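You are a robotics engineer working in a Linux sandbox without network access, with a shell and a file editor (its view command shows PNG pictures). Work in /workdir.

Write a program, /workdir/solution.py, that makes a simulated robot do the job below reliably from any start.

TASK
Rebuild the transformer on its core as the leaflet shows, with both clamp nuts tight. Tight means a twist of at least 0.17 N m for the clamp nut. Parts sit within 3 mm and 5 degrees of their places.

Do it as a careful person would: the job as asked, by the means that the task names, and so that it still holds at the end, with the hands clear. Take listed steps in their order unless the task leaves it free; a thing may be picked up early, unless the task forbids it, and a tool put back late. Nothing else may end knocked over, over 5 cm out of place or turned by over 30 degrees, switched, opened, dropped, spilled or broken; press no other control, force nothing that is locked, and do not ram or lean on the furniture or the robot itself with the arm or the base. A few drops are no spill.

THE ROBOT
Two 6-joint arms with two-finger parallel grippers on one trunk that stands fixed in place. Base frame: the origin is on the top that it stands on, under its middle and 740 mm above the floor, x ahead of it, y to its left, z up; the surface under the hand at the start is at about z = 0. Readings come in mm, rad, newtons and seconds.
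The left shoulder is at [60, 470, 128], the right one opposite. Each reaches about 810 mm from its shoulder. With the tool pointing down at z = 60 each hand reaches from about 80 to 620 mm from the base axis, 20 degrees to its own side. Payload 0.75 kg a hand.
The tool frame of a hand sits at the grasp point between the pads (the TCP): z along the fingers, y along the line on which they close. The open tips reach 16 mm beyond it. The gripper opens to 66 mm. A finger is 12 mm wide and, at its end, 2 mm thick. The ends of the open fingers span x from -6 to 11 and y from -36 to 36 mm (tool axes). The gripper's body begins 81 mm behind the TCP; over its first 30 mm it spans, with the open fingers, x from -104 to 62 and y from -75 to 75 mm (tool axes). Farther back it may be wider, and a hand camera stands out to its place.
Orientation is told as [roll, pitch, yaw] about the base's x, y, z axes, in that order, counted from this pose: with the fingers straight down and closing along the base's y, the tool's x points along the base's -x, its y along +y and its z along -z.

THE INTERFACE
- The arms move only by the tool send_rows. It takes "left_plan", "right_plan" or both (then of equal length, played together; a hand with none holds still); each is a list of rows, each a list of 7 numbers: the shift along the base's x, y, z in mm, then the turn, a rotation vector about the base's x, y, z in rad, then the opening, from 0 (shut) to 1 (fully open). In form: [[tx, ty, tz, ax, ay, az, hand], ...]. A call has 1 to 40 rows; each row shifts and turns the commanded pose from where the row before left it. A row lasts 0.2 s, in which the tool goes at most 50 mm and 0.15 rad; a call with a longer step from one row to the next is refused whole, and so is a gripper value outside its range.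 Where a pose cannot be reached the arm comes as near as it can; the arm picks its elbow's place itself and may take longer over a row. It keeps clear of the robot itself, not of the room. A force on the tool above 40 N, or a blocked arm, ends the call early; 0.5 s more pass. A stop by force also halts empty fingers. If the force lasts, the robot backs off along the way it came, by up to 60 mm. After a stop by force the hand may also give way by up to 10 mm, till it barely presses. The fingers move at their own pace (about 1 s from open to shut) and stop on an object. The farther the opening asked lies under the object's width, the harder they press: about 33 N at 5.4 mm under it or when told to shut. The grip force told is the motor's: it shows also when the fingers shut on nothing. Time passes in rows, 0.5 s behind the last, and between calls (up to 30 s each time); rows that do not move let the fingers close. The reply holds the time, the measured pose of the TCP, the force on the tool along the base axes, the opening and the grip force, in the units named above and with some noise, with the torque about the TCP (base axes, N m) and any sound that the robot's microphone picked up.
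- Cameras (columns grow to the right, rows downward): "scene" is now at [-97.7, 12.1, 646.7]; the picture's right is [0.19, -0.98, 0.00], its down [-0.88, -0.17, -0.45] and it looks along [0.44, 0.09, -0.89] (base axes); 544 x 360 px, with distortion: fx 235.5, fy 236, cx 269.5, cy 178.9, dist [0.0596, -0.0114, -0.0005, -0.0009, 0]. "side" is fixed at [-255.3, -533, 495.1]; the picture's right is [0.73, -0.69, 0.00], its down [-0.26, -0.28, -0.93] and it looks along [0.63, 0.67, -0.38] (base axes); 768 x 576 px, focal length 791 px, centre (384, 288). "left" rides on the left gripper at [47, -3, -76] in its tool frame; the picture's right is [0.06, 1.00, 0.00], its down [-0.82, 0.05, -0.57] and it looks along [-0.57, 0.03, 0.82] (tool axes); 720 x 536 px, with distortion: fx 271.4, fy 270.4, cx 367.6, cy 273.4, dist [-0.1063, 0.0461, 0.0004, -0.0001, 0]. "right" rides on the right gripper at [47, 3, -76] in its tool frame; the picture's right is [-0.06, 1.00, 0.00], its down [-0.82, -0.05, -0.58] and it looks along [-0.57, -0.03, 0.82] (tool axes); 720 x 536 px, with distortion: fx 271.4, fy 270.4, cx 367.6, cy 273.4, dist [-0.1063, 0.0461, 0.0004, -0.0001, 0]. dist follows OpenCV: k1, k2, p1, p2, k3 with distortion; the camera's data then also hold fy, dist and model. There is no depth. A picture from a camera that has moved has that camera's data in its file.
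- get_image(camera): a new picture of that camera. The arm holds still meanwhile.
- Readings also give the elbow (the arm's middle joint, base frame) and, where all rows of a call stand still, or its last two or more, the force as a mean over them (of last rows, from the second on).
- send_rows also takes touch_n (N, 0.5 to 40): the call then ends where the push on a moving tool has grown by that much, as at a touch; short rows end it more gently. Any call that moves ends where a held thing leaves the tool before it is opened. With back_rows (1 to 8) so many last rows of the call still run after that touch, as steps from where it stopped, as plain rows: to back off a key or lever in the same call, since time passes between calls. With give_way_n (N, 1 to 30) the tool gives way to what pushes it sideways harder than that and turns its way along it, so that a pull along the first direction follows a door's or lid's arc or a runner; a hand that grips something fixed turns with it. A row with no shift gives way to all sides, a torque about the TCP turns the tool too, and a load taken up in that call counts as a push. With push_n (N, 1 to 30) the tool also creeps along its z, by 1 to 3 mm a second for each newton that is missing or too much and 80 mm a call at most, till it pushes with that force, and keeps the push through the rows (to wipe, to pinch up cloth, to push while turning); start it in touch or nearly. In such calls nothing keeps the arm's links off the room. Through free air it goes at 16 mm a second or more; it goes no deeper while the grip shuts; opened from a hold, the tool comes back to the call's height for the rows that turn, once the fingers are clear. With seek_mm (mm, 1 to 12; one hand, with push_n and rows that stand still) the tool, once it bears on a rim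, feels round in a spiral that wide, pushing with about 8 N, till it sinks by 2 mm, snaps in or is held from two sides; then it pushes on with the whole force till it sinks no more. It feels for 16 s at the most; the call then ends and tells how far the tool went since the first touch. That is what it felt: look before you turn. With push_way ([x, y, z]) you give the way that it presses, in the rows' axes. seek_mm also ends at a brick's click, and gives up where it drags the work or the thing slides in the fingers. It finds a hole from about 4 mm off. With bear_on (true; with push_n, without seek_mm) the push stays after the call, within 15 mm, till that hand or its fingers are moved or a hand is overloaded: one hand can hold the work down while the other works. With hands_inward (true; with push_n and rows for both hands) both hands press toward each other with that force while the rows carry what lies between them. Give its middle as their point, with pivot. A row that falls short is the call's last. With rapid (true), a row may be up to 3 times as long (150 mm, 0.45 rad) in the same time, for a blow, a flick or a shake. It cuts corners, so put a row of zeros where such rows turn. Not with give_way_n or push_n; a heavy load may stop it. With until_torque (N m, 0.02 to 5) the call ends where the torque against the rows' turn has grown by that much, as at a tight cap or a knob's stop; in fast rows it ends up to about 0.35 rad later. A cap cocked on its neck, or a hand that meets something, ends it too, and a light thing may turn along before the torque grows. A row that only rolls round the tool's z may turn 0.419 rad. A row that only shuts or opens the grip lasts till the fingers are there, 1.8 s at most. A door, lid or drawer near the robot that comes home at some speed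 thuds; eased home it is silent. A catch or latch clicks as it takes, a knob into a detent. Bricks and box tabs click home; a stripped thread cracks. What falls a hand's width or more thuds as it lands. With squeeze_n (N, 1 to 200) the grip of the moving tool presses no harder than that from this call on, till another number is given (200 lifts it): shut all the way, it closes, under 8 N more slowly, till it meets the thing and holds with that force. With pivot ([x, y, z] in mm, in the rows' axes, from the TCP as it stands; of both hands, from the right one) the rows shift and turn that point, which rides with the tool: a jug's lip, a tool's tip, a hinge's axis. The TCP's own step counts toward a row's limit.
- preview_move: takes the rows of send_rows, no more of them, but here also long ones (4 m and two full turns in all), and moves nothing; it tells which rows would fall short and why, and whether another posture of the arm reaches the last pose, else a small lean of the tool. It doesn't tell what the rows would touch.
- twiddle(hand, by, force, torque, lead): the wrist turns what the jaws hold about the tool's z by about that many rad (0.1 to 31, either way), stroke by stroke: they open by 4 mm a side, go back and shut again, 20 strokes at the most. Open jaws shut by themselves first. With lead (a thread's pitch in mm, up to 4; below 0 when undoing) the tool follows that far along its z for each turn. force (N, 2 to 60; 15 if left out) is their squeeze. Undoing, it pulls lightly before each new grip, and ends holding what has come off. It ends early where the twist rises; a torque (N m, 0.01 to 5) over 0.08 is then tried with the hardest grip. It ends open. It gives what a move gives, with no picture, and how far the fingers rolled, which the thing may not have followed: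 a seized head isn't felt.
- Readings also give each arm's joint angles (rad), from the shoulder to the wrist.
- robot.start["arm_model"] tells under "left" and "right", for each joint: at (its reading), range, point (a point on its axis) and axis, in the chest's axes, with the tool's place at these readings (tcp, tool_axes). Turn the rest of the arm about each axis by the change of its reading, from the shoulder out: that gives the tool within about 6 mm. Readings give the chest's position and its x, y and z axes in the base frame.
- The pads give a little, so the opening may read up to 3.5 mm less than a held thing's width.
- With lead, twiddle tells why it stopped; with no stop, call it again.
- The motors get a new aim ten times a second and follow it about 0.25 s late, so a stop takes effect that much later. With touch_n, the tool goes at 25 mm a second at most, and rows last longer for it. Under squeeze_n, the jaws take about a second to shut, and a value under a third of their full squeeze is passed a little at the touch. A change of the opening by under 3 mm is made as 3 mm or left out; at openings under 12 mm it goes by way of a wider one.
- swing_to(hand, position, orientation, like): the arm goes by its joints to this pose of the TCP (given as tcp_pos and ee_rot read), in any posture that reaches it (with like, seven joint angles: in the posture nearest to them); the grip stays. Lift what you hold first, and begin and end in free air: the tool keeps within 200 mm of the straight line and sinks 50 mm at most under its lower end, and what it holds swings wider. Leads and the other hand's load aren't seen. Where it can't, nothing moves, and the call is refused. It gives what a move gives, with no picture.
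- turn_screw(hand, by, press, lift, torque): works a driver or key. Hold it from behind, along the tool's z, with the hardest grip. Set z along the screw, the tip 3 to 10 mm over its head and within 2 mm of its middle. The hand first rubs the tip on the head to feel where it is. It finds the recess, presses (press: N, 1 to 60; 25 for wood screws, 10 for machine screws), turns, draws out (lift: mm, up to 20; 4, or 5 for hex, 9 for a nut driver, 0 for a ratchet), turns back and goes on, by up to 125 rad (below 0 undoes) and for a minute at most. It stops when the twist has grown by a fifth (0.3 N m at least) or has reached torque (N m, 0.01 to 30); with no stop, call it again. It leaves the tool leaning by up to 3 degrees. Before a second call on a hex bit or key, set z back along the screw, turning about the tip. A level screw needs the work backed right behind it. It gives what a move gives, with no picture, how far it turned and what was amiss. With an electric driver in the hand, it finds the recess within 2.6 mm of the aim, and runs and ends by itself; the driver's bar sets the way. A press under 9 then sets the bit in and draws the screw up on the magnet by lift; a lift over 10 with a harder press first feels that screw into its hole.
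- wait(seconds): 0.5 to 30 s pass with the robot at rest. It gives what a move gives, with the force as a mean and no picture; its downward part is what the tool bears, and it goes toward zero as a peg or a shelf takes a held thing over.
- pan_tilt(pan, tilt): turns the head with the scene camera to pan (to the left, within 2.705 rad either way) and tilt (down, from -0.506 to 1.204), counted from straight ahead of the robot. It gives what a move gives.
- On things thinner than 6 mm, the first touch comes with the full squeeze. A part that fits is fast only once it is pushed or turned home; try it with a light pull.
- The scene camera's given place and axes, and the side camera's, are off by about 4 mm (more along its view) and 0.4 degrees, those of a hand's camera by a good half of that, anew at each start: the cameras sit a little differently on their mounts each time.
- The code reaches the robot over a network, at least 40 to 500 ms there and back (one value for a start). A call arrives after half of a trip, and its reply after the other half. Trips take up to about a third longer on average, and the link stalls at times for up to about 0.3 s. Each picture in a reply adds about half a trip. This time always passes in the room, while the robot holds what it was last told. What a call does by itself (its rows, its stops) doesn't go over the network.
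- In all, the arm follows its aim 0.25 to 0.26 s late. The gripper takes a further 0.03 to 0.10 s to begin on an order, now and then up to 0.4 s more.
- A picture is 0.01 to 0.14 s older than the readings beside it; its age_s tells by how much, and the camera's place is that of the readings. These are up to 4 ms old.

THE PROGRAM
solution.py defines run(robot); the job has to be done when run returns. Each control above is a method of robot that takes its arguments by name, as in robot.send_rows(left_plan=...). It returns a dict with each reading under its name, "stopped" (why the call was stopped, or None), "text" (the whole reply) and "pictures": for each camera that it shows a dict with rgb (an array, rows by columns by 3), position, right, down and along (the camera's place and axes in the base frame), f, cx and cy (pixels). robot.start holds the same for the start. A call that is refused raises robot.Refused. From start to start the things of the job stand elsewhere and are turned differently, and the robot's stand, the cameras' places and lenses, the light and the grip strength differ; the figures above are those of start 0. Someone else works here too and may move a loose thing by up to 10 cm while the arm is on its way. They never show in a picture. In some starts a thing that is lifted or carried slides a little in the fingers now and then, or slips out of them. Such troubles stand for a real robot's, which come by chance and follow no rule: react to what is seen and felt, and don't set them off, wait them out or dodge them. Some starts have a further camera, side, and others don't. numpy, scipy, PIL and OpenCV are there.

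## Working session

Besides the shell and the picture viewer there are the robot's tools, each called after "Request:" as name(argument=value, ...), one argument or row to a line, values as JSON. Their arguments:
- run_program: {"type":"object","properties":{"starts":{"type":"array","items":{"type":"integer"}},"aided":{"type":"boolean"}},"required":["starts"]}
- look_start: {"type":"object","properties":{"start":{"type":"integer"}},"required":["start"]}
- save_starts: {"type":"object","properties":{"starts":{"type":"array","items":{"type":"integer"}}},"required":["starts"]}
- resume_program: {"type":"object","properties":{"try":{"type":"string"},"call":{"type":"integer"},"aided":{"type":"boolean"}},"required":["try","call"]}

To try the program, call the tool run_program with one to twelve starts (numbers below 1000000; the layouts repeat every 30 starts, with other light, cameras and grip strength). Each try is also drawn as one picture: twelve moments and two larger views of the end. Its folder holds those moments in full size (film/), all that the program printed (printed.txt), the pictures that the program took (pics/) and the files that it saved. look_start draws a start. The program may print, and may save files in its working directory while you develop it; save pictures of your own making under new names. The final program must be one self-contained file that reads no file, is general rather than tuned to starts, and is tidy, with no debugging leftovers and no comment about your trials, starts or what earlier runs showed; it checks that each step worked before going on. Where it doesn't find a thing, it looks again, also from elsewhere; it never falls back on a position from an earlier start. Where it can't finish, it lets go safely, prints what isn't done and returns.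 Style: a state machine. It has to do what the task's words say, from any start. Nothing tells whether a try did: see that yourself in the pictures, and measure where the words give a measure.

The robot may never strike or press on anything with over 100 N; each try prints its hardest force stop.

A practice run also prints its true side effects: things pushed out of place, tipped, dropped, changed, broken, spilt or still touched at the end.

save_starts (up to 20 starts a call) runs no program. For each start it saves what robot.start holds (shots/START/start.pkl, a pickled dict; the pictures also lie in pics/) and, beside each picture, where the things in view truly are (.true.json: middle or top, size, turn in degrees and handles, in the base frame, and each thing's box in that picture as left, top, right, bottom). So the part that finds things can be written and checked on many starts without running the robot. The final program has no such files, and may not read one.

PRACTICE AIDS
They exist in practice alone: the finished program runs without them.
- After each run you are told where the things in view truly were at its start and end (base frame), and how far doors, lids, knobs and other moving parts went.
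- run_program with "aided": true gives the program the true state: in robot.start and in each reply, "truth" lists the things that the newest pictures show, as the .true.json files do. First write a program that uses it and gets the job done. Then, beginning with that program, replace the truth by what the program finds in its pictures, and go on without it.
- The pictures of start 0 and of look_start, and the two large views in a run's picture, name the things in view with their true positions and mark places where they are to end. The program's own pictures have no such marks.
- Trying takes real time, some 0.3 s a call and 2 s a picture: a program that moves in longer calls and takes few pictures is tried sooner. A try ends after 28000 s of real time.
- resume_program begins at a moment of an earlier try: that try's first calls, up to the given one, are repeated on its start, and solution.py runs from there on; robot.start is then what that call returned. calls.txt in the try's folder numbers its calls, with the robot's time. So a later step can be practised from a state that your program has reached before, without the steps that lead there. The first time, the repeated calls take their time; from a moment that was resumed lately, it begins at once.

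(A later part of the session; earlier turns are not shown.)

```bash
cd /workdir && cat src/f_world.py src/g_plan.py
```

```text
# ---------------------------------------------------------------- what is known of the table

PARTS = ("bare winding", "taped winding", "yoke", "clamp bar", "shunt", "shunt", "nut", "nut")
HEAD_ERRORS = (4, 4, 6, 0.4, 0.4, 0.4)
GOOD_FIT = {"core": 0.45, "bare winding": 0.4, "taped winding": 0.4, "yoke": 0.36, "clamp bar": 0.42,
            "shunt": 0.33, "nut": 0.3}


class Thing:
    """A thing lies on the table, or it rides on a carrier: a hand or the core."""

    def __init__(self, kind, belief):
        self.kind, self.belief = kind, belief
        self.lie = kind                     # the name of its shape as it lies now
        self.index = belief.add(np.array([400, 0, 0]), np.ones(3))
        self.found = False
        self.doubts = 0                     # times in a row that it was not where it was looked for
        self.inspected = False              # seen from close by where it lies now
        self.fallen = False                 # it isn't known which side is up
        self.carrier, self.riding = None, None
        self.seat = None
        self.twist = None                   # what a nut held when it was tightened

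    @property
    def shape(self):
        return SHAPES[self.lie]

    @property
    def pose(self):
        if self.carrier is None:
            return flat_pose(*self.belief.mean[self.index])
        return (self.carrier.tool if isinstance(self.carrier, Arm) else self.carrier.pose) @ self.riding

    def lay(self, place, sigmas, source, twists, ray=UP):
        """It lies at this place, as told by a camera or a hand whose errors move it by these twists."""
        shifts = twists[:, :3] + np.cross(twists[:, 3:], (*place[:2], 0))
        shifts -= np.outer(shifts[:, 2], ray / ray[2])
        self.belief.derive(self.index, place, sigmas, source, np.c_[shifts[:, :2], twists[:, 5]].T)
        self.found, self.inspected, self.carrier = True, False, None

    def stir(self, size=1.0):
        """It may have been pushed a little."""
        self.belief.loosen(self.index, size * np.array([0.6, 0.6, 0.01]))

    def lose(self, fallen=False):
        """It isn't where it was thought to be; that place is kept as the first one to search."""
        self.belief.reset(self.index, (*self.pose[:2, 3], yaw_of(self.pose)), np.ones(3))
        self.found, self.carrier, self.seat, self.twist = False, None, None, None
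        self.doubts += 1
        self.fallen = self.kind != "core" and (fallen or self.doubts > 1)


class World:
    """The arms and the things, kept up to date from the pictures."""

    def __init__(self, robot):
        self.robot, self.belief = robot, Belief()
        self.arms = [Arm(robot, side, self.belief) for side in ("left", "right")]
        self.head = self.belief.add(np.zeros(6), np.ones(6))
        self.stand = stand_shape([arm.chain.shoulder for arm in self.arms])
        self.leaflet, self.core, *self.parts = (Thing(kind, self.belief) for kind in ("leaflet", "core", *PARTS))
        for arm in self.arms:
            view = View(robot.start["pictures"][arm.side])
            self.sight_fingers(arm, view)

    def bodies(self, without=()):
        things = (self.leaflet, self.core, *self.parts)
        placed = [thing for thing in things if thing.found and (thing.carrier is not self.core or self.core.found)]
        return [(thing.shape, thing.pose) for thing in placed if thing not in without]

    def obstacles(self, without=()):
        return np.vstack([self.stand.cloud, *(apply(T, shape.cloud) for shape, T in self.bodies(without))])

    def loose(self):
        return [thing for thing in (self.core, *self.parts) if thing.carrier is None]

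    def missing(self):
        return [thing for thing in self.loose() if not thing.found]

    def riders(self, carrier):
        return [part for part in self.parts if part.carrier is carrier]

    def load(self, arm):
        return next(iter(self.riders(arm)), None)

    def survey_from_head(self):
        view = View(self.robot.get_image(camera="scene")["pictures"]["scene"])
        twists = freedoms(view.camera, HEAD_ERRORS)
        view.camera = screw(self.belief.mean[self.head] @ twists) @ view.camera
        T = find_leaflet(view)
        self.leaflet.lay((*T[:2, 3], yaw_of(T)), (4, 4, 0.02), self.head, twists, T[:3, 3] - view.camera[:3, 3])
        sought = [thing for thing in self.loose() if (thing is not self.core if thing.found else thing.doubts < 3)]
        self.survey(view, sought, self.head, twists, [], (0.6, 0.6, 0.6, 0.6))

    def survey_from_hand(self, arm, view):
        fingers = (finger_shape(arm.opening), arm.tool)
        self.survey(view, self.missing(), arm.index, arm.camera_twists, [fingers], (0.7, 0.7, 0.7, 0.85))

    def survey(self, view, sought, source, twists, hands, least_scores):
        """Look for things over the whole view; those still near their known places are left as they are."""
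        bodies = [(self.stand, np.eye(4)), *hands, *self.bodies(sought)]
        places = Survey(view, bodies).find([thing.kind for thing in sought], least_scores)
        gap = lambda thing, place: norm(thing.pose[:2, 3] - place[1:3]) if thing.found else 500
        pairs = [(thing, place) for thing in sought for place in places if place[0] == thing.kind]
        while pairs:
            thing, place = min(pairs, key=lambda pair: gap(*pair))
            pairs = [pair for pair in pairs if pair[0] is not thing and pair[1] is not place]
            if gap(thing, place) > 12:
                thing.lay(place[1:4], (3, 3, 0.08), source, twists, (*place[1:3], 0) - view.camera[:3, 3])

    def sight_fingers(self, arm, view):
        """The fingers in the hand's own picture tell how its camera is mounted."""
        view.camera = arm.camera
        index, twists = arm.index[6:], -arm.camera_twists[6:]
        free = self.belief.spread(index, twists, freedoms(view.camera, (0.3, 0.3, 0.3, 0.05, 0.05, 0.05)))
        fit = search(view, finger_edges(), arm.tool, free)
        if fit.score > 0.6:
            self.belief.update(index, twists, free, fit)

    def screens(self, arm, without):
        """The bodies that may hide a thing from a hand's camera."""
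        near = [(shape, T) for shape, T in self.bodies(without) if norm(T[:2, 3] - arm.tool[:2, 3]) < 300]
        return [(finger_shape(arm.opening), arm.tool), *near]

    def sight(self, arm, view, thing, least=None):
        """Fit a thing that stands on the table. Gives its pose as this arm has it here, or None."""
        T = thing.pose
        index = np.r_[arm.index, thing.index]
        twists = np.vstack([-arm.camera_twists, freedoms(pose(T[:3, 3]), (1, 1, 0, 0, 0, math.degrees(1)))])
        free = self.belief.spread(index, twists, freedoms(view.camera, PICTURE_NOISE))
        riders = self.riders(thing)
        screens, attached = self.screens(arm, [thing, *riders]), [(part.shape, part.riding) for part in riders]
        fit = search(view, thing.shape, T, free, screens, attached)
        if "winding" in thing.kind and not thing.inspected:
            turned = search(view, thing.shape, T @ flat_pose(0, 0, math.pi / 2), free, screens)
            if turned.score > fit.score:
                fit = turned
                self.belief.mean[thing.index[2]] += math.pi / 2
        if fit.score < (least or GOOD_FIT[thing.kind]) or fit.count < 25:
            return None
        seen = inverse(view.camera) @ fit.pose
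        self.belief.update(index, twists, free, fit)
        view.camera = arm.camera
        return view.camera @ seen

    def sight_core(self, arm, view):
        """Like sight; a poor fit is tried again with room for a push."""
        seen = self.sight(arm, view, self.core, 0.6)
        if seen is None:
            self.core.stir(8)
            seen = self.sight(arm, view, self.core)
        return seen

    def sight_near(self, arm, view, part, T, free, least=None):
        """Fit a part that is off the table near this pose. Gives its pose, or None."""
        fit = search(view, part.shape, T, free, self.screens(arm, [part]))
        return fit.pose if fit.score > (least or GOOD_FIT[part.kind]) and fit.count > 15 else None

    def weigh_lies(self, arm, view, part, guesses):
        """Fit each guess (merit, lie, pose) at how a fallen part lies to one more view; with none, begin them."""
        sigmas = (1, 1, 0.4, 0, 0, 2) if guesses else (6, 6, 0, 0, 0, 15)
        guesses = guesses or [(0, lie, part.pose @ flat_pose(0, 0, turn * QUARTER / 2)) for lie in SHAPES
                              if lie.startswith(part.kind) for turn in range(8 if lie == "nut on edge" else 1)]
        weighed = []
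        for merit, lie, T in guesses:
            fit = search(view, SHAPES[lie], T, freedoms(T, sigmas), self.screens(arm, [part]))
            weighed.append((merit + fit.score - 0.004 * fit.amounts @ fit.amounts, lie, fit.pose))
        return sorted(weighed, key=lambda guess: -guess[0])[:5]


# ---------------------------------------------------------------- planning

# A part's place on the core: x along the core, z of its underside, and the z at which it begins to go on.
Seat = namedtuple("Seat", "kind x z entry")
SEATS = (Seat("bare winding", 0, 22.7, 70.7), Seat("shunt", -24, 41.7, 70.7), Seat("shunt", 24, 41.7, 70.7),
         Seat("taped winding", 0, 50.7, 70.7), Seat("yoke", 0, 70.7, 70.7), Seat("clamp bar", 0, 86.7, STUD_TOP),
         Seat("nut", -STUD_X, 96.7, STUD_TOP), Seat("nut", STUD_X, 96.7, STUD_TOP))

# Where the fingers can take each kind: x, y, height of their tips, yaw, width, cost.
# A part is fitted with a hold that costs nothing; the others only serve to bring it nearer.
WINDING_HOLDS = [(0, 0, 6, 0, 58, 0), (0, 23, 6, 0, 12, 1), (0, -23, 6, 0, 12, 1),
                 (24, 0, 6, QUARTER, 14, 1), (-24, 0, 6, QUARTER, 14, 1)]
HOLDS = {
    "core": [(0, 0, 28, 0, 32, 0)],
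    "bare winding": WINDING_HOLDS,
    "taped winding": WINDING_HOLDS,
    "yoke": [(0, 0, 4, 0, 32, 0), (14, 0, 4, 0, 32, 2), (-14, 0, 4, 0, 32, 2)],
    "clamp bar": [(0, 0, 2.5, 0, 24, 0), (18, 0, 2.5, 0, 24, 2), (-18, 0, 2.5, 0, 24, 2)],
    "shunt": [(0, 0, 2.5, 0, 40, 0), (0, 0, 2.5, QUARTER, 14, 0.1)],
    "nut": [(0, 0, 3, yaw, 23.6, 0) for yaw in np.arange(6) * math.pi / 6],
    "yoke on edge": [(0, 0, 19, 0, 16, 0)],
    "clamp bar on edge": [(0, 0, 13, 0, 10, 0)],
    "shunt on edge": [(0, 0, 7, QUARTER, 9, 0)],
    "nut upside down": [(0, 0, 2.5, yaw, 23.6, 0) for yaw in np.arange(6) * math.pi / 6],
    "nut on edge": [(-3.5, 0, 4, 0, 23.6, 0)],
}
# Turns that set a fallen part right. A block is tipped till it falls flat; a nut is turned by a quarter at a time.
TURNS = {
    "yoke on edge": [(0.75, 0, 0), (-0.75, 0, 0)],
    "clamp bar on edge": [(0.7, 0, 0), (-0.7, 0, 0)],
    "shunt on edge": [(0, 0.87, 0), (0, -0.87, 0)],
    "nut upside down": [QUARTER * np.array([math.sin(a), -math.cos(a), 0]) for a in np.arange(12) * math.pi / 6],
    "nut on edge": [(0, QUARTER, 0)],
}
PAD = np.array([0, 0, 13.0])                # the middle of the pads in the tool's frame
TIP = 17.7
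GRIP_POINT = np.array([0.8, 0, TIP])        # between the fingertips, near the axis that the wrist rolls about
WEIGHTS = {"bare winding": 3.0, "taped winding": 3.0, "yoke": 3.8, "clamp bar": 3.0}
NEAR_RADIUS, FAR_RADIUS = 290, 528          # the ring round a shoulder in which parts are fitted best
MOST_MISFIT = 17                            # how far outside that ring they still can be
RELAY_COST = 2.5

Grasp = namedtuple("Grasp", "pose width opening cost fitting")
# One trip of a thing: to its seat (target in the core's frame), or, with no seat, to a target on the table.
Trip = namedtuple("Trip", "cost arm thing grasp target seat sliding", defaults=(None, False))


@lru_cache(maxsize=None)
def grasps(lie):
    """Tool poses in a thing's frame, upright and leaned about the line on which the fingers close."""
    found = []
    for x, y, tip, yaw, width, cost in HOLDS[lie]:
        for half in (0, math.pi):
            for lean in (0, 12, -12, 24, -24, 36, -36, 46, -46):
                contact = tool_pose((x, y, tip + TIP - PAD[2] + abs(lean) / 15), yaw + half)
                G = contact @ pose(axes=rotation((0, rad(lean), 0))) @ pose(-PAD)
                opening = min(66, round(width) + (14 if width < 20 else 18))
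                found.append(Grasp(G, width, opening, cost + (lean / 22) ** 2, cost == 0 and lean == 0))
    return sorted(found, key=lambda grasp: grasp.cost)


def fitting_grasps(kind):
    return [grasp for grasp in grasps(kind) if grasp.fitting]


def effort(arm, T, opening, cloud, weight, rise=12, margin=10):
    """What it costs to work at a tool pose, coming from above; infinite if the hand can't get there."""
    strain = arm.strain(shifted(T, rise * UP), weight)
    if strain == math.inf or hand_shape(0).lowest(T) < 0.5:
        return math.inf
    gap = min(hand_shape(opening).clearance(arm.within_reach(shifted(T, z * UP)), cloud) for z in (0, 35, 70, 110))
    return math.inf if gap < 1.5 else strain + 4 * max(0, 1 - gap / margin) ** 2


def cheapest(options):
    """The option whose first entry is lowest, or None if there is no finite one."""
    return min((option for option in options if option[0] < math.inf), key=lambda option: option[0], default=None)


class Planner:
    """Chooses arms, grasps and the places where one arm leaves a part for the other."""

    def __init__(self, world):
        self.world = world

    def takes(self, thing, arms=None, choice=None, lifting=True):
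        """(cost, arm, grasp) for each way to take a thing where it lies, cheapest first."""
        ways, cloud, weight = [], self.world.obstacles([thing]), lifting * WEIGHTS.get(thing.kind, 0)
        for arm in arms or self.world.arms:
            for grasp in choice or grasps(thing.lie):
                if sum(cost < grasp.cost for cost, way, _ in ways if way is arm) >= 4:
                    break
                cost = effort(arm, thing.pose @ grasp.pose, grasp.opening, cloud, weight)
                ways.append((grasp.cost + cost, arm, grasp))
        return sorted((way for way in ways if way[0] < math.inf), key=lambda way: way[0])

    def fitting(self, arm, G, opening, seat, cloud):
        """(cost, pose on the core) for the best way round to seat a part that is held with the tool at G."""
        yaws = np.arange(8) * math.pi / 4 if seat.kind == "nut" else (0, math.pi)
        targets = [flat_pose(seat.x, 0, yaw, seat.z) for yaw in yaws]
        return cheapest((3 * effort(arm, self.world.core.pose @ target @ G, opening, cloud, WEIGHTS.get(seat.kind, 0),
                                    seat.entry - seat.z + 10, 3), target) for target in targets)

    def next_trip(self, seat):
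        """The trip that brings a part straight to this seat, or else nearer to the arm that can seat it."""
        world, trips = self.world, []
        parts = [part for part in world.parts if part.kind == seat.kind and part.found and not part.seat]
        parts = [part for part in parts if part.carrier] or parts
        if any(part.lie != part.kind for part in parts):
            return self.turn_trip(next(part for part in parts if part.lie != part.kind))
        upright = fitting_grasps(seat.kind)
        cloud = world.obstacles()
        fits = [(self.fitting(arm, upright[0].pose, upright[0].opening, seat, cloud), arm) for arm in world.arms]
        fits = {arm: fit[0] for fit, arm in fits if fit}
        for part in parts if fits else ():
            for cost, arm, grasp in self.takes(part, list(fits), upright):
                trips.append(Trip(cost + fits[arm], arm, part, grasp, None, seat))
        builder = min(fits, key=fits.get, default=None)
        if builder and all(trip.cost > RELAY_COST + fits[builder] for trip in trips):
            relays = (self.relay(part, builder) or self.slide_trip(part) for part in parts)
            trips += [trip._replace(cost=trip.cost + RELAY_COST + fits[builder]) for trip in relays if trip]
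        return cheapest(trips)

    def nut_trip(self, nut):
        """The trip to a nut that is on its stud but not yet tight."""
        takes = self.takes(nut, choice=fitting_grasps("nut"))
        return cheapest(Trip(cost, arm, nut, grasp, flat_pose(nut.seat.x, 0, 0, nut.seat.z), nut.seat)
                        for cost, arm, grasp in takes)

    def free_spots(self, part, cloud, arms):
        """(cost, pose) for the best places to put a part down where these arms reach it with ease."""
        spots = GRID[56:-56:8, 40:-80:8].reshape(-1, 2)
        room = cKDTree(cloud[:, :2]).query(spots)[0] - abs(part.shape.corners()[:, 1]).max()
        costs = (np.maximum(70 - room, 0) / 45) ** 2 + norm(spots - part.pose[:2, 3], axis=1) / 3000
        for arm in arms:
            costs += (np.maximum(abs(norm(spots - arm.chain.shoulder[:2], axis=1) - 420) - 80, 0) / 70) ** 2
        return [(costs[k], flat_pose(*spots[k], yaw)) for k in np.argsort(costs)[:40]
                for yaw in np.arange(12) * math.pi / 6]

    def relay(self, part, taker, reserved=(), takes=None):
        """A trip to a free place on the table where the taker can pick the part up."""
        cloud, weight = np.vstack([self.world.obstacles([part]), *reserved]), WEIGHTS.get(part.kind, 0)
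        work = lambda arm, T, grasp: effort(arm, T @ grasp.pose, grasp.opening, cloud, weight, margin=20)
        best = None
        for cost, arm, grasp in (takes or self.takes(part))[:4]:
            for more, T in self.free_spots(part, cloud, (arm, taker)):
                if best and best.cost < cost + more + 0.3:
                    break
                total = cost + more + work(arm, T, grasp)
                if total < math.inf and part.shape.clearance(T, cloud) > 14:
                    total += min(work(taker, T, upright) for upright in fitting_grasps(part.lie)[:4])
                    best = cheapest([Trip(total, arm, part, grasp, T), *([best] if best else [])])
        return best

    def turn_trip(self, part):
        """The trip that turns a fallen part toward its right side, or first brings it to where that can be done."""
        cloud, weight, best = self.world.obstacles([part]), WEIGHTS.get(part.kind, 0), None
        for tilt in map(part.shape.tipped, TURNS[part.lie]):
            choice = [grasp for grasp in grasps(part.lie) if (tilt @ grasp.pose)[2, 2] < -0.63]
            for cost, arm, grasp in self.takes(part, choice=choice)[:4]:
                for more, T in self.free_spots(part, cloud, [arm]):
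                    if best and best.cost < cost + more + 0.3:
                        break
                    total = cost + more + effort(arm, T @ tilt @ grasp.pose, grasp.opening, cloud, weight, margin=25)
                    if total < math.inf and part.shape.clearance(T @ tilt, cloud) > 35:
                        best = cheapest([Trip(total, arm, part, grasp, T @ tilt), *([best] if best else [])])
        return best or cheapest(filter(None, (self.relay(part, arm) for arm in self.world.arms)))

    def misfit(self, thing, poses):
        """For poses of a thing, how far its middle, or the worst of the core's studs, is outside the arms' rings."""
        places = [(x, 0, 0) for x in ((-STUD_X, 0, STUD_X) if thing.kind == "core" else (0,))]
        points = np.array([apply(T, places)[:, :2] for T in poses])
        radii = np.array([norm(points - arm.chain.shoulder[:2], axis=2) for arm in self.world.arms])
        return np.maximum(radii - FAR_RADIUS, NEAR_RADIUS - radii).min(0).max(1)

    def slide_trip(self, thing):
        """The trip that drags a heavy thing to where the arms can work on it, or first clears its way."""
        world, start = self.world, thing.pose
        shifts = np.arange(-160, 161, 8)
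        steps = np.stack(np.meshgrid(shifts, shifts, (0, 0.2, -0.2, 0.4, -0.4)), -1).reshape(-1, 3)
        moved = lambda step: stepped(start, np.array([*step[:2], 0, 0, 0, step[2]]))
        misfit = self.misfit(thing, [moved(step) for step in steps])
        rank = (norm(steps[:, :2], axis=1) / 45) ** 2 + 2 * abs(steps[:, 2]) + (np.maximum(misfit, 0) / 8) ** 2
        rank[(misfit > MOST_MISFIT / 2) | (norm(steps[:, :2], axis=1) < 10)] = math.inf
        cloud, takes = world.obstacles([thing]), self.takes(thing, lifting=False)
        movable = [part for part in world.parts if part.found and not part.carrier and part is not thing]
        fixed = cKDTree(world.obstacles([thing, *movable, *world.riders(thing)]))
        best = None
        for k in np.argsort(rank)[:300]:
            if best and best[0] < rank[k]:
                break
            swept = np.vstack([apply(moved(steps[k] * share), thing.shape.cloud)
                               for share in np.linspace(0, 1.15, 7)[1:]])
            if fixed.query(swept, distance_upper_bound=10)[0].min() < 10:
                continue
            blocking = [part for part in movable if part.shape.clearance(part.pose, swept) < 8]
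            for cost, arm, grasp in takes[:4]:
                cost += rank[k] + 4 * len(blocking) + max(
                    effort(arm, moved(steps[k] * share) @ grasp.pose, grasp.opening, cloud, 0) for share in (0.5, 1))
                trip = Trip(cost, arm, thing, grasp, moved(steps[k]), sliding=True)
                best = cheapest([(cost, trip, blocking, swept), *([best] if best else [])])
        if best is None:
            return None
        _, trip, blocking, swept = best
        return self.relay(blocking[0], trip.arm, [swept]) if blocking else trip
```

```bash
cd /workdir && cat src/c_fit.py src/c_zfind.py; cat tools/hook.py
```

```text
# ---------------------------------------------------------------- fitting models to pictures

CHANNELS = np.array([[1 / 3, 1 / 3, 1 / 3], [1, 0, -1]])      # brightness and redness, from log colours
PIXEL_ORIGIN = -0.5                                           # the lens data count from a pixel's corner
EDGE_TRUST = 0.1                                              # neighbouring edge points err alike


class View:
    """A picture with its lens model; camera is its pose in the base frame."""

    def __init__(self, picture):
        self.rgb = cv2.GaussianBlur(np.asarray(picture["rgb"], np.float32), (0, 0), 0.6)
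        self.focal = np.array([picture["f"], picture.get("fy", picture["f"])])
        self.centre = np.array([picture["cx"], picture["cy"]]) + PIXEL_ORIGIN
        self.dist = np.array(picture.get("dist", np.zeros(5)), float)
        u, _, v = np.linalg.svd(np.array([picture["right"], picture["down"], picture["along"]]).T)
        self.camera = pose(picture["position"], u @ v)
        self.size = np.array(self.rgb.shape[1::-1])
        self.distances = None

    def distort(self, xy):
        k1, k2, p1, p2, k3 = self.dist
        x, y = xy[..., 0], xy[..., 1]
        r2 = np.minimum(x * x + y * y, 4.0)
        g = 1 + r2 * (k1 + r2 * (k2 + r2 * k3))
        return np.stack([x * g + 2 * p1 * x * y + p2 * (r2 + 2 * x * x),
                         y * g + p1 * (r2 + 2 * y * y) + 2 * p2 * x * y], -1)

    def project(self, points):
        local = apply(inverse(self.camera), points)
        return self.distort(local[..., :2] / np.maximum(local[..., 2:], 1.0)) * self.focal + self.centre

    def rays(self, pixels):
        seen = (np.asarray(pixels, float) - self.centre) / self.focal
        xy = seen.copy()
        for _ in range(12):
            xy += 0.9 * (seen - self.distort(xy))
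        return unit(np.concatenate([xy, np.ones_like(xy[..., :1])], -1)) @ self.camera[:3, :3].T

    def inside(self, pixels, margin=4):
        return ((pixels > margin) & (pixels < self.size - 1 - margin)).all(-1)

    def colours(self, pixels):
        """Colours at a two-dimensional array of pixel places."""
        return cv2.remap(self.rgb, pixels.astype(np.float32), None, cv2.INTER_LINEAR,
                         borderMode=cv2.BORDER_REPLICATE)


class Outline:
    """The edges of a posed shape that a view should show, given the other bodies round it."""

    def __init__(self, view, shape, T, others=()):
        eye = view.camera[:3, 3]
        edges = shape.edges
        sight = edges[:, :3] - apply(inverse(T), eye)
        front1, front2 = ((edges[:, k:k + 3] * sight).sum(1) < 0 for k in (6, 9))
        mark = edges[:, 12] > 0
        rounded = ((edges[:, 6:9] * edges[:, 9:12]).sum(1) > 0.8) & ~mark
        edges = edges[np.where(rounded, front1 != front2, front1 | front2)]
        points = apply(T, edges[:, :3])
        pixels = view.project(points)
        along = view.project(points + 0.5 * edges[:, 3:6] @ T[:3, :3].T) - pixels
        scale = view.focal[0] / norm(points - eye, axis=1)
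        keep = view.inside(pixels) & (norm(along, axis=1) > 0.1 * scale)
        spread = 2 * shape.spacing * norm(along[keep], axis=1)
        edges, points, pixels, along = edges[keep], points[keep], pixels[keep], unit(along[keep])
        across = np.c_[-along[:, 1], along[:, 0]]
        bodies = [(shape, T), *others]
        distance = norm(points - eye, axis=1)
        keep = cast(bodies, eye, unit(points - eye))[0] > distance - 1.5
        (d1, m1, n1), (d2, m2, n2) = (cast(bodies, eye, view.rays(pixels + s * across)) for s in (-0.8, 0.8))
        far1, far2 = np.minimum(d1, 1e4), np.minimum(d2, 1e4)
        keep &= (m1 != m2) | ((n1 * n2).sum(1) < 0.7) | (abs(far1 - far2) > 8) | (edges[:, 12] > 0)
        keep &= (np.minimum(d1, d2) > distance - 8) & (m1 != FINGER) & (m2 != FINGER)
        self.local, self.pixels = edges[keep, :3], pixels[keep]
        self.along, self.across = along[keep], across[keep]
        self.sides = np.c_[m1, m2][keep]
        self.mark = edges[keep, 12] > 0
        # sign tells which way the brightness (channel 0) or the redness (channel 1) must step, if known.
        before, after = self.sides.T
        self.channel = (REDNESS[before] != REDNESS[after]).astype(int)
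        brightening = DARK[before] * (after == TABLE) - DARK[after] * (before == TABLE)
        self.sign = np.where(self.channel, np.sign(REDNESS[after] - REDNESS[before]), brightening)
        # Crowded points count less, and so do lower edges, which contact shadows blur.
        self.worth = np.minimum(1, spread[keep] / 2) * np.where(edges[keep, 11] < -0.5, 0.4, 1)

    def __len__(self):
        return len(self.local)

    def find(self, view, span, count=4):
        """Offsets and strengths of the best steps in colour across each edge point."""
        offsets = np.arange(-span - 1, span + 1.1, 0.5)
        line = self.pixels[:, None] + offsets[:, None] * self.across[:, None]
        profile = sum(view.colours(line + s * self.along[:, None]) for s in (-1.5, 0, 1.5)) / 3
        step = profile[:, 2:] - profile[:, :-2]
        size = norm(step, axis=2)
        logs = np.log(profile + 15) @ CHANNELS.T
        way = np.take_along_axis(logs[:, 2:] - logs[:, :-2], self.channel[:, None, None], 2)[..., 0]
        way *= self.sign[:, None]
        before, middle, after = size[:, :-2], size[:, 1:-1], size[:, 2:]
        peaks = np.where((middle > before) & (middle >= after), middle, 0)
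        place = offsets[2:-2] + 0.25 * (before - after) / np.minimum(before - 2 * middle + after, -1e-6)
        contrast = peaks / (norm(profile[:, 2:-2], axis=2) + 30)
        contrast = np.where(self.sign[:, None] != 0, np.maximum(way[:, 1:-1], 0) * (peaks > 0), contrast)
        best = np.argsort(-contrast, axis=1)[:, :count]
        contrast = np.take_along_axis(contrast, best, 1)
        typical = np.where(self.sign != 0, 0.08, 0.03)[:, None]
        strength = contrast ** 2 / (contrast ** 2 + typical ** 2)
        return np.take_along_axis(place, best, 1), strength


class Fit:
    """A shape's pose fitted to a view. The pose moves by the twists in free, each with a unit prior."""

    def __init__(self, view, shape, T, free, others=(), attached=(), start=None, spans=(8, 4, 2.5)):
        self.amounts = np.zeros(len(free)) if start is None else np.array(start, float)
        self.score, self.count = 0.0, 0
        self.information = np.eye(len(free))
        for span in spans:
            self.pose = screw(self.amounts @ free) @ T
            self.outline = Outline(view, shape, self.pose, [*others, *((s, self.pose @ P) for s, P in attached)])
            if len(self.outline) < 12:
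                self.score = 0.0
                return
            self.settle(view, free, span)
        self.pose = screw(self.amounts @ free) @ T

    def settle(self, view, free, span):
        """Match edge points softly to the steps found, tightening the match as the pose converges."""
        outline = self.outline
        place, strength = outline.find(view, span)
        points = apply(self.pose, outline.local)
        moved = points + 1e-2 * (free[:, None, :3] + np.cross(free[:, None, 3:], points))
        J = ((view.project(moved) - outline.pixels) * outline.across).sum(2).T / 1e-2
        change = np.zeros(len(free))
        for sigma in np.geomspace(span / 2, max(0.6, span / 6), 8):
            error = place - (J @ change)[:, None]
            weight = strength * np.exp(-0.5 * (error / sigma) ** 2)
            weight *= outline.worth[:, None] / (weight.sum(1, keepdims=True) + 0.15)
            trust = EDGE_TRUST / sigma ** 2
            self.information = trust * (J.T * weight.sum(1)) @ J + np.eye(len(free))
            change += np.linalg.solve(self.information,
                                      trust * J.T @ (weight * error).sum(1) - self.amounts - change)
        self.amounts = self.amounts + change
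        error = place - (J @ change)[:, None]
        self.support = (strength * np.exp(-0.5 * (error / 0.8) ** 2)).max(1)
        self.score, self.count = float(np.average(self.support, weights=outline.worth)), outline.worth.sum()
        self.weight, self.error = weight, error


def edge_distances(view):
    """For each channel and 16 directions, each pixel's distance to the nearest step up in that direction."""
    logs = np.log(cv2.GaussianBlur(view.rgb, (0, 0), 0.9) + 15) @ CHANNELS.T.astype(np.float32)
    maps = []
    for image, threshold in zip(cv2.split(logs), (130, 250)):
        dx, dy = (np.int16(cv2.Sobel(image, cv2.CV_32F, *d) * 1000) for d in ((1, 0), (0, 1)))
        edges = cv2.Canny(dx, dy, threshold / 2, threshold, L2gradient=True) > 0
        angle = np.arctan2(dy, dx)
        maps.append([cv2.distanceTransform(np.uint8(~(edges & (abs(wrap(angle - k * math.pi / 8)) < 0.33))),
                                           cv2.DIST_L2, 3) for k in range(16)])
    return np.array(maps)


def search(view, shape, T, free, others=(), attached=(), tries=3):
    """The best Fit over the whole prior: a swarm of poses is annealed, and its best few are refined."""
    outline = Outline(view, shape, T, [*others, *((s, T @ P) for s, P in attached)])
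    if len(outline) < 12:
        return Fit(view, shape, T, free, others, attached)
    if view.distances is None:
        view.distances = edge_distances(view)
    random = np.random.default_rng(len(outline))
    weight = np.where(outline.sign != 0, 1.0, 0.3) * outline.worth
    chosen = random.choice(len(outline), min(len(outline), 140), replace=False, p=weight / weight.sum())
    points, sign, channel = apply(T, outline.local[chosen]), outline.sign[chosen], outline.channel[chosen]
    ahead = view.rays(outline.pixels[chosen] + outline.along[chosen])
    ahead = view.camera[:3, 3] + ahead * norm(points - view.camera[:3, 3], axis=1, keepdims=True)

    def rate(swarm, blur):
        twists = swarm @ free
        v, w = twists[:, :3], twists[:, 3:]
        turn = Rotation.from_rotvec(w).as_matrix().transpose(0, 2, 1)
        shift = (v + np.cross(w, v) / 2 + np.cross(w, np.cross(w, v)) / 6)[:, None]
        pixels = view.project(points @ turn + shift)
        along = view.project(ahead @ turn + shift) - pixels
        way = np.rint(np.arctan2(along[..., 0], -along[..., 1]) * 8 / math.pi).astype(int)
        u, r = np.clip(np.rint(pixels), 0, view.size - 1).astype(int).transpose(2, 0, 1)
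        distance = np.minimum(np.where(sign >= 0, view.distances[channel, way % 16, r, u], 99),
                              np.where(sign <= 0, view.distances[channel, (way + 8) % 16, r, u], 99))
        match = np.where(view.inside(pixels), 1 / (1 + (distance / blur) ** 2), 0.25)
        return np.average(match, 1, weight[chosen]) - 0.003 * (swarm ** 2).sum(1)

    moved = points + 1e-2 * (free[:, None, :3] + np.cross(free[:, None, 3:], points))
    J = (view.project(moved) - view.project(points)).reshape(len(free), -1) / 1e-2
    metric = J @ J.T / len(points)
    swarm = random.normal(size=(3000, len(free))) * 1.2
    swarm[0] = 0
    for blur in (6, 4, 3, 2, 1.5):
        parents = swarm[np.argsort(-rate(swarm, blur))[:40]]
        spread = np.linalg.cholesky(np.linalg.inv(metric / (0.5 * blur) ** 2 + 4 * np.eye(len(free))))
        swarm = np.vstack([parents, np.repeat(parents, 15, 0) + random.normal(size=(600, len(free))) @ spread.T])
    starts = []
    for a in swarm[np.argsort(-rate(swarm, 1.5))[:200]]:
        if len(starts) < tries and all((a - b) @ metric @ (a - b) > 9 for b in starts):
            starts.append(a)
    fits = [Fit(view, shape, T, free, others, attached, a, spans=(5, 3, 2.5)) for a in starts]
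    merit = lambda fit: fit.score - 0.002 * fit.amounts @ fit.amounts
    if shape.repeat is not None:            # a stripe may have been taken for the edge
        best = max(fits, key=merit)
        step = np.linalg.solve(metric + np.eye(len(free)), J @ (
            view.project(points + best.pose[:3, :3] @ shape.repeat) - view.project(points)).ravel() / len(points))
        fits += [Fit(view, shape, T, free, others, attached, best.amounts + side * step, (3, 2.5)) for side in (1, -1)]
    return max(fits, key=merit)


# ---------------------------------------------------------------- finding things on the table

CELL = 2.5
GRID = np.stack(np.meshgrid(np.arange(-30, 720, CELL), np.arange(-480, 480, CELL)), -1)
HEIGHTS = {"core": 6, "bare winding": 19, "taped winding": 19, "yoke": 16, "clamp bar": 10, "shunt": 9, "nut": 14}


def fill_hull(image, points):
    cv2.fillConvexPoly(image, cv2.convexHull(np.int32(np.rint(points * 16))), 1, shift=4)


class Survey:
    """What a view shows of the table, redrawn from straight above at any height."""

    def __init__(self, view, bodies):
        self.view, self.bodies = view, list(bodies)
        self.layers = {}
        logs, seen = self.layer(0), self.seen(0)
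        self.table = np.median(logs[seen], axis=0) if seen.any() else np.zeros(2)
        level = np.uint8(np.clip(np.where(seen, logs[..., 0], self.table[0]) * 40, 0, 255))
        self.brightness = cv2.GaussianBlur(cv2.medianBlur(level, 101) / 40, (0, 0), 3)

    def layer(self, z):
        if z not in self.layers:
            pixels, eye = self.view.project(np.dstack([GRID, np.full(GRID.shape[:2], z)])), self.view.camera[:3, 3]
            usable = self.view.inside(pixels) & (norm(GRID - eye[:2], axis=2) < 1.75 * eye[2])
            self.layers[z] = np.log(self.view.colours(pixels) + 8) @ CHANNELS.T, usable
        return self.layers[z][0]

    def seen(self, z):
        """Where the layer at this height is in the picture and not hidden by a known body."""
        eye = self.view.camera[:3, 3]
        hidden = np.zeros(GRID.shape[:2], np.uint8)
        for shape, T in self.bodies:
            for _, _, corners in shape.solids:
                sight = apply(T, corners) - eye
                shadow = eye + sight * (z - eye[2]) / np.minimum(sight[:, 2:], -10)
                fill_hull(hidden, (shadow[:, :2] - GRID[0, 0]) / CELL)
        return self.layers[z][1] & (cv2.dilate(hidden, np.ones((5, 5))) == 0)

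    def evidence(self, kind):
        """How much each cell looks like this kind's footprint, both at its foot and at its top."""
        maps = []
        for z in (0, HEIGHTS[kind]):
            logs = self.layer(z)
            darker, redder = self.brightness - logs[..., 0], logs[..., 1] - self.table[1]
            maps.append({"bare winding": redder - 0.15, "taped winding": -redder - 0.3,
                         "clamp bar": np.minimum(np.hypot(darker, 1.5 * redder), 0.3),
                         "core": np.minimum(darker, 0.45) - 0.15}.get(kind, darker))
        seen = np.float32(self.seen(0) & self.seen(HEIGHTS[kind]))
        return np.float32(np.maximum(np.minimum(*maps), 0)) * seen, seen

    def match(self, kind):
        """For each cell, the best correlation with the footprint over all turns, and that turn."""
        evidence, seen = self.evidence(kind)
        half = int(norm(SHAPES[kind].corners()[:, :2], axis=1).max() / CELL) + 6
        yaws = np.linspace(0, math.pi, 1 if kind == "nut" else max(16, half), endpoint=False)
        scores = []
        for yaw in yaws:
            fine = np.zeros((4 * (2 * half + 1),) * 2, np.float32)
            for _, _, corners in SHAPES[kind].solids:
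                fill_hull(fine, (apply(flat_pose(0, 0, yaw), corners)[:, :2] / CELL + half) * 4 + 1.5)
            footprint = cv2.resize(fine, None, fx=0.25, fy=0.25, interpolation=cv2.INTER_AREA)
            window = np.float32(cv2.GaussianBlur(footprint, (0, 0), 2) > 0.03)
            footprint = cv2.GaussianBlur(footprint, (0, 0), 0.8) * window
            total = lambda image, kernel: cv2.filter2D(image, -1, kernel, borderType=cv2.BORDER_CONSTANT)
            count = total(seen, window) + 1
            e, f = total(evidence, window) / count, total(seen, footprint) / count
            ee, ff = total(evidence ** 2, window) / count, total(seen, footprint ** 2) / count
            correlation = (total(evidence, footprint) / count - e * f) / np.sqrt(
                (abs(ee - e * e) + 0.03 ** 2) * (abs(ff - f * f) + 0.002))
            scores.append(correlation * np.sqrt(abs(f) * count / footprint.sum()))
        return np.max(scores, 0), yaws[np.argmax(scores, 0)]

    def find(self, kinds, least_scores):
        """Places (kind, x, y, yaw, score) for the listed kinds: the large ones first, each hiding its cells."""
        found = []
        groups = (("bare winding", "taped winding"), ("core",), ("yoke", "clamp bar"), ("shunt", "nut"))
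        for group, least in zip(groups, least_scores):
            wanted = [kind for kind in kinds if kind in group]
            matches = {kind: self.match(kind) for kind in set(wanted)}
            while wanted:
                kind = max(wanted, key=lambda k: matches[k][0].max())
                wanted.remove(kind)
                score, yaw = matches[kind]
                cell = np.unravel_index(score.argmax(), score.shape)
                if score[cell] < least:
                    continue
                found.append((kind, *GRID[cell], yaw[cell], score[cell]))
                T = flat_pose(*found[-1][1:4])
                self.bodies.append((SHAPES[kind], T))
                size = abs(SHAPES[kind].corners()[:, :2]).max(0) + 12
                taken = (abs((GRID - T[:2, 3]) @ T[:2, :2]) < size).all(-1)
                for score, _ in matches.values():
                    score[taken] = 0
        return found


def find_leaflet(view):
    """The leaflet's pose: along its edges the paper is less red than what lies round it."""
    redness = np.log(view.rgb + 8) @ CHANNELS[1]
    paper = np.clip(np.median(redness) - redness, -0.05, 0.12)
    edge = [(y, 0, 0, 1) for y in np.linspace(-195, 195, 20)]
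    edge += [(side * 210, h, -side, 0) for side in (1, -1) for h in np.linspace(20, 170, 10)]
    edge = np.array(edge)
    best = np.array([520.0, 0, 0])
    for step, counts in ((16, (15, 20, 4)), (6, (3, 3, 3)), (3, (2, 2, 2))):
        axes = [np.arange(-n, n + 1) * s for n, s in zip(counts, (step, step, step / 200))]
        places = best + np.stack(np.meshgrid(*axes), -1).reshape(-1, 3)
        turn, scores = np.exp(1j * places[:, 2:]), 0
        for inward in (1, -1):
            y, h = (edge[:, :2] + inward * (step + 3) * edge[:, 2:]).T
            level = (0.454 * h + 1j * y) * turn + places[:, :1] + 1j * places[:, 1:2]
            pixels = view.project(np.dstack([level.real, level.imag, 0.891 * h + 0 * level.real]))
            u, r = np.clip(np.rint(pixels), 0, view.size - 1).astype(int).transpose(2, 0, 1)
            scores = scores + inward * paper[r, u].mean(1)
        best = places[scores.argmax()]
    return flat_pose(*best)


"""Development wrapper: logs, overlays and checkpoints round the job."""
import lib,time
from lib import *
np.set_printoptions(suppress=True,linewidth=200,precision=2)
import builtins
DEV=[]
def print(*a,**k):
    if not DEV:DEV.append(open('dev.txt','w'))
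    builtins.print(*a,file=DEV[0],flush=True)
def both(*a,**k):
    print('!!',*a);builtins.print('c%d'%G['robot'].n,*a)
lib.print=both
K=np.array([1,1,1,57.3,57.3,57.3])
G=dict(n=0,robot=None,job=None,t0=time.time())
NAME={id(s):k for k,s in SHAPES.items()}
_search=lib.search
def search(view,shape,T,free,others=(),attached=(),**k):
    f=_search(view,shape,T,free,others,attached,**k);G['n']+=1
    name=NAME.get(id(shape)) or [k for k,s in SHAPES.items() if s.edges.shape==shape.edges.shape and s.solids[0][1]==shape.solids[0][1]+0] or 'fingers'
    if not isinstance(name,str):name=name[0]
    cv2.imwrite('v%03d_%s.jpg'%(G['n'],name.replace(' ','')),draw(view,[f]))
    pickle.dump((G['n'],G['robot'].n,name,view.camera,T,free,[(NAME.get(id(s),s),P) for s,P in others],[(NAME.get(id(s),s),P) for s,P in attached],f.pose,f.score),G['fits']);G['fits'].flush()
    print('    v%03d c%d %s s%.2f n%d chi%.0f'%(G['n'],G['robot'].n,name,f.score,f.count,f.amounts@f.amounts),(difference(f.pose,T)*K).round(1))
    return f
lib.search=search
def wrapm(cls,name,after):
    fn=getattr(cls,name)
    def w(self,*a,**k):
        n=G['robot'].n;r=fn(self,*a,**k);after(self,r,G['robot'].n-n,*a,**k);return r
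    setattr(cls,name,w)
F=lambda a:np.round(a.reply[a.side+'_force']).astype(int)
wrapm(Arm,'move',lambda a,r,n,*g,**k:print('    move',g[-1][:3,3].round().astype(int),'err',(difference(g[-1],a.tool)*K).round(1),'F',F(a),[e for e in extra(a.reply) if 'so far' not in e] or ''))
wrapm(Arm,'nudge',lambda a,r,n,g,p,*x,**k:print('    nudge',r,n,'calls',(apply(g,p)-apply(a.tool,p)).round(2),(difference(g,a.tool)*K)[3:].round(1)))
def tr(a):
    t=a.reply.get('truth') or []
    return ' '.join('%s %d/%d/%d'%(x['name'][-3:],x['centre'][2],x['yaw'],x['tilt']) for x in t if x['name'][-3:] in('nut','ore','bar') and x['centre'][2]>20)
wrapm(Job,'regrip',lambda j,r,n,a,nut,*x:print('    nut on core',j.on_core(nut)[:3,3].round(2)))
def off(a):
    j=G['job'];p=j.world.load(a)
    return (difference(j.on_core(p),j.trip.target)*K).round(1) if p and j.trip.seat and j.trip.target is not None else a.tool[:3,3].round(1)
wrapm(Arm,'dip',lambda a,r,n,d:print('    dip %.1f'%r,off(a),'F',F(a)))
wrapm(Arm,'roll',lambda a,r,n,*x,**k:print('    roll',np.round(x,2),'STOP' if r else '','at %.2f'%a.rolled,a.tool[:3,3].round(1),'F',F(a),'tw %.2f lead %.3f'%(a.twist,abs(a.chain.solve(a.aim)[5]-a.q[5])),tr(a),'op',a.opening,[e for e in extra(a.reply) if 'so far' not in e and 'stopped in' not in e] or ''))
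wrapm(Arm,'close',lambda a,r,n,w:print('    closed',a.opening,a.reply[a.side+'_finger_force']))
wrapm(Job,'look_at_work',lambda j,r,n,a:print('    part vs seat',off(a)))
wrapm(Job,'judge',lambda j,r,n,p,s:print('    judge',p.kind,r,(difference(p.riding if p.carrier is j.world.core else j.on_core(p),flat_pose(s.x,0,0,s.z))*K)[:3].round(1)))
wrapm(World,'weigh_lies',lambda w,r,n,*a:print('    lies',[(round(m,2),l,T[:3,3].round(1).tolist(),round(np.degrees(yaw_of(T)))) for m,l,T in r]))
def quick(job):
    def run_nut(self):
        _, arm, nut, _, _, seat, _ = self.trip
        self.nut_height = self.on_core(nut)[2, 3]
        arm.roll(ROLL_LIMIT-arm.rolled,until_torque=0.1);self.regrip(arm,nut);arm.roll(2.8,until_torque=0.1);nut.twist=0.2;arm.relax()
        return self.let_go(self.on_stud())
    Job.run_nut=run_nut;Job.is_high=lambda s,n:False;lib.MOST_TROUBLES=6
def attach(job,robot):
    job.world.robot=robot
    for a in job.world.arms:a.robot=robot
def drive(robot,resume=None,until=None,patch=None):
    robot=G['robot']=Log(robot);G['fits']=open('fits.pkl','wb')
    if resume:
        job,robot.n=pickle.load(open('/workdir/runs/%s.pkl'%resume,'rb'));attach(job,robot)
        for t in (job.world.leaflet,job.world.core,*job.world.parts):t.__dict__.pop('shape',0);t.__dict__.setdefault('lie',t.kind);t.__dict__.setdefault('fallen',False)
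        for a in job.world.arms:a.read(robot.start);a.__dict__.setdefault('free_trim',np.zeros(6))
    else: job=Job(robot)
    G['job']=job
    if patch:patch(job)
    while job.state is not State.END and not (until and until(job)):
        t=job.trip
        if job.state.name not in('PLAN',):
            attach(job,None)
            st=job.world.stand;pickle.dump((job,robot.n),open('ck%d_%s.pkl'%(robot.n,job.state.name),'wb'));attach(job,robot)
        print('==',job.state.name,'call',robot.n,'%.0fs'%(time.time()-G['t0']),'t=%.0f'%max(a.reply['t'] for a in job.world.arms),(t.arm.side,t.thing.lie,'slide'*t.sliding,t.thing.pose[:2,3].round(),'lean %.0f'%np.degrees(lean_of(t.grasp.pose)),'seat' if t.seat else t.target[:2,3].round(),'%.1f'%t.cost) if job.state.name=='TAKE' else '')
        job.advance()
    job.report();builtins.print('real %.0f s'%(time.time()-G['t0']))
    return job
```

```bash
cd /workdir && ls runs/033_start17 | head -100 | tr '\n' ' '; echo; grep -n "==\|!!" runs/033_start17/dev.txt | sed -n 1,60p
```

```text
calls.txt ck0_SURVEY.pkl ck106_RECOVER.pkl ck108_SURVEY.pkl ck110_SET_DOWN.pkl ck117_RECOVER.pkl ck119_SURVEY.pkl ck11_CALIBRATE.pkl ck121_SET_DOWN.pkl ck125_RECOVER.pkl ck127_SURVEY.pkl ck129_SET_DOWN.pkl ck133_RECOVER.pkl ck135_SURVEY.pkl ck137_SET_DOWN.pkl ck141_RECOVER.pkl ck143_SURVEY.pkl ck145_SET_DOWN.pkl ck149_RECOVER.pkl ck151_SURVEY.pkl ck153_SET_DOWN.pkl ck157_RECOVER.pkl ck159_SURVEY.pkl ck161_SET_DOWN.pkl ck165_RECOVER.pkl ck167_SURVEY.pkl ck169_SET_DOWN.pkl ck173_RECOVER.pkl ck175_SURVEY.pkl ck177_SET_DOWN.pkl ck181_RECOVER.pkl ck183_SURVEY.pkl ck185_SET_DOWN.pkl ck189_RECOVER.pkl ck191_SURVEY.pkl ck193_SET_DOWN.pkl ck197_RECOVER.pkl ck199_SURVEY.pkl ck201_SET_DOWN.pkl ck20_TAKE.pkl ck31_CARRY.pkl ck34_ALIGN.pkl ck38_INSERT.pkl ck3_CALIBRATE.pkl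 ck57_CHECK.pkl ck58_TAKE.pkl ck67_CARRY.pkl ck70_ALIGN.pkl ck81_INSERT.pkl ck93_ALIGN.pkl dev.txt film film.png fits.pkl log.pkl pics printed.txt solution.py v001_fingers.jpg v002_fingers.jpg v003_core.jpg v004_tapedwinding.jpg v005_tapedwinding.jpg v006_core.jpg v007_tapedwinding.jpg v008_tapedwinding.jpg v009_core.jpg v010_tapedwinding.jpg v011_tapedwinding.jpg v012_core.jpg v013_tapedwinding.jpg v014_tapedwinding.jpg v015_core.jpg v016_barewinding.jpg v017_barewinding.jpg v018_core.jpg v019_barewinding.jpg v020_barewinding.jpg v021_core.jpg v022_barewinding.jpg v023_barewinding.jpg v024_core.jpg v025_barewinding.jpg v026_barewinding.jpg v027_barewinding.jpg v028_barewinding.jpg v029_barewinding.jpg v030_core.jpg v031_barewinding.jpg v032_core.jpg v033_barewinding.jpg v034_core.jpg v035_barewinding.jpg v036_core.jpg v037_barewinding.jpg v038_shunt.jpg v039_shunt.jpg v040_core.jpg v041_shunt.jpg v042_core.jpg 
3:== SURVEY call 0 1s t=0 
6:== PLAN call 3 18s t=8 
7:== CALIBRATE call 3 18s t=8 
24:== PLAN call 11 54s t=35 
25:== CALIBRATE call 11 54s t=35 
43:== PLAN call 20 81s t=60 
44:== TAKE call 20 81s t=60 ('left', 'bare winding', '', array([291., 195.]), 'lean 0', 'seat', '0.3')
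54:== CARRY call 31 95s t=74 
60:== ALIGN call 34 105s t=81 
69:== INSERT call 38 113s t=85 
84:== CHECK call 57 138s t=108 
88:== PLAN call 58 141s t=108 
89:== TAKE call 58 141s t=108 ('right', 'shunt', '', array([ 330., -246.]), 'lean 0', 'seat', '2.4')
99:== CARRY call 67 155s t=125 
105:== ALIGN call 70 163s t=132 
115:== INSERT call 81 178s t=142 
123:!! the shunt rests on the rim
125:== ALIGN call 93 193s t=157 
131:!! ALIGN: the right hand met something
132:== RECOVER call 106 213s t=172 
134:== SURVEY call 108 216s t=175 
136:== PLAN call 110 225s t=180 
137:== SET_DOWN call 110 225s t=180 
147:!! SET_DOWN: the shunt doesn't get down to the table
148:== RECOVER call 117 239s t=192 
150:== SURVEY call 119 243s t=196 
152:== PLAN call 121 249s t=198 
153:== SET_DOWN call 121 250s t=198 
158:!! SET_DOWN: the right hand met something
159:== RECOVER call 125 259s t=208 
161:== SURVEY call 127 263s t=211 
163:== PLAN call 129 269s t=213 
164:== SET_DOWN call 129 269s t=213 
169:!! SET_DOWN: the right hand met something
170:== RECOVER call 133 279s t=223 
172:== SURVEY call 135 281s t=226 
174:== PLAN call 137 289s t=228 
175:== SET_DOWN call 137 289s t=228 
179:!! SET_DOWN: the right hand met something
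180:== RECOVER call 141 300s t=238 
182:== SURVEY call 143 303s t=241 
184:== PLAN call 145 310s t=243 
185:== SET_DOWN call 145 310s t=243 
189:!! SET_DOWN: the right hand met something
190:== RECOVER call 149 319s t=253 
192:== SURVEY call 151 322s t=256 
194:== PLAN call 153 330s t=258 
195:== SET_DOWN call 153 330s t=258 
199:!! SET_DOWN: the right hand met something
200:== RECOVER call 157 340s t=268 
202:== SURVEY call 159 343s t=271 
204:== PLAN call 161 349s t=272 
205:== SET_DOWN call 161 350s t=272 
209:!! SET_DOWN: the right hand met something
210:== RECOVER call 165 358s t=282 
212:== SURVEY call 167 361s t=285 
214:== PLAN call 169 368s t=287 
215:== SET_DOWN call 169 368s t=287 
219:!! SET_DOWN: the right hand met something
220:== RECOVER call 173 379s t=297 
```

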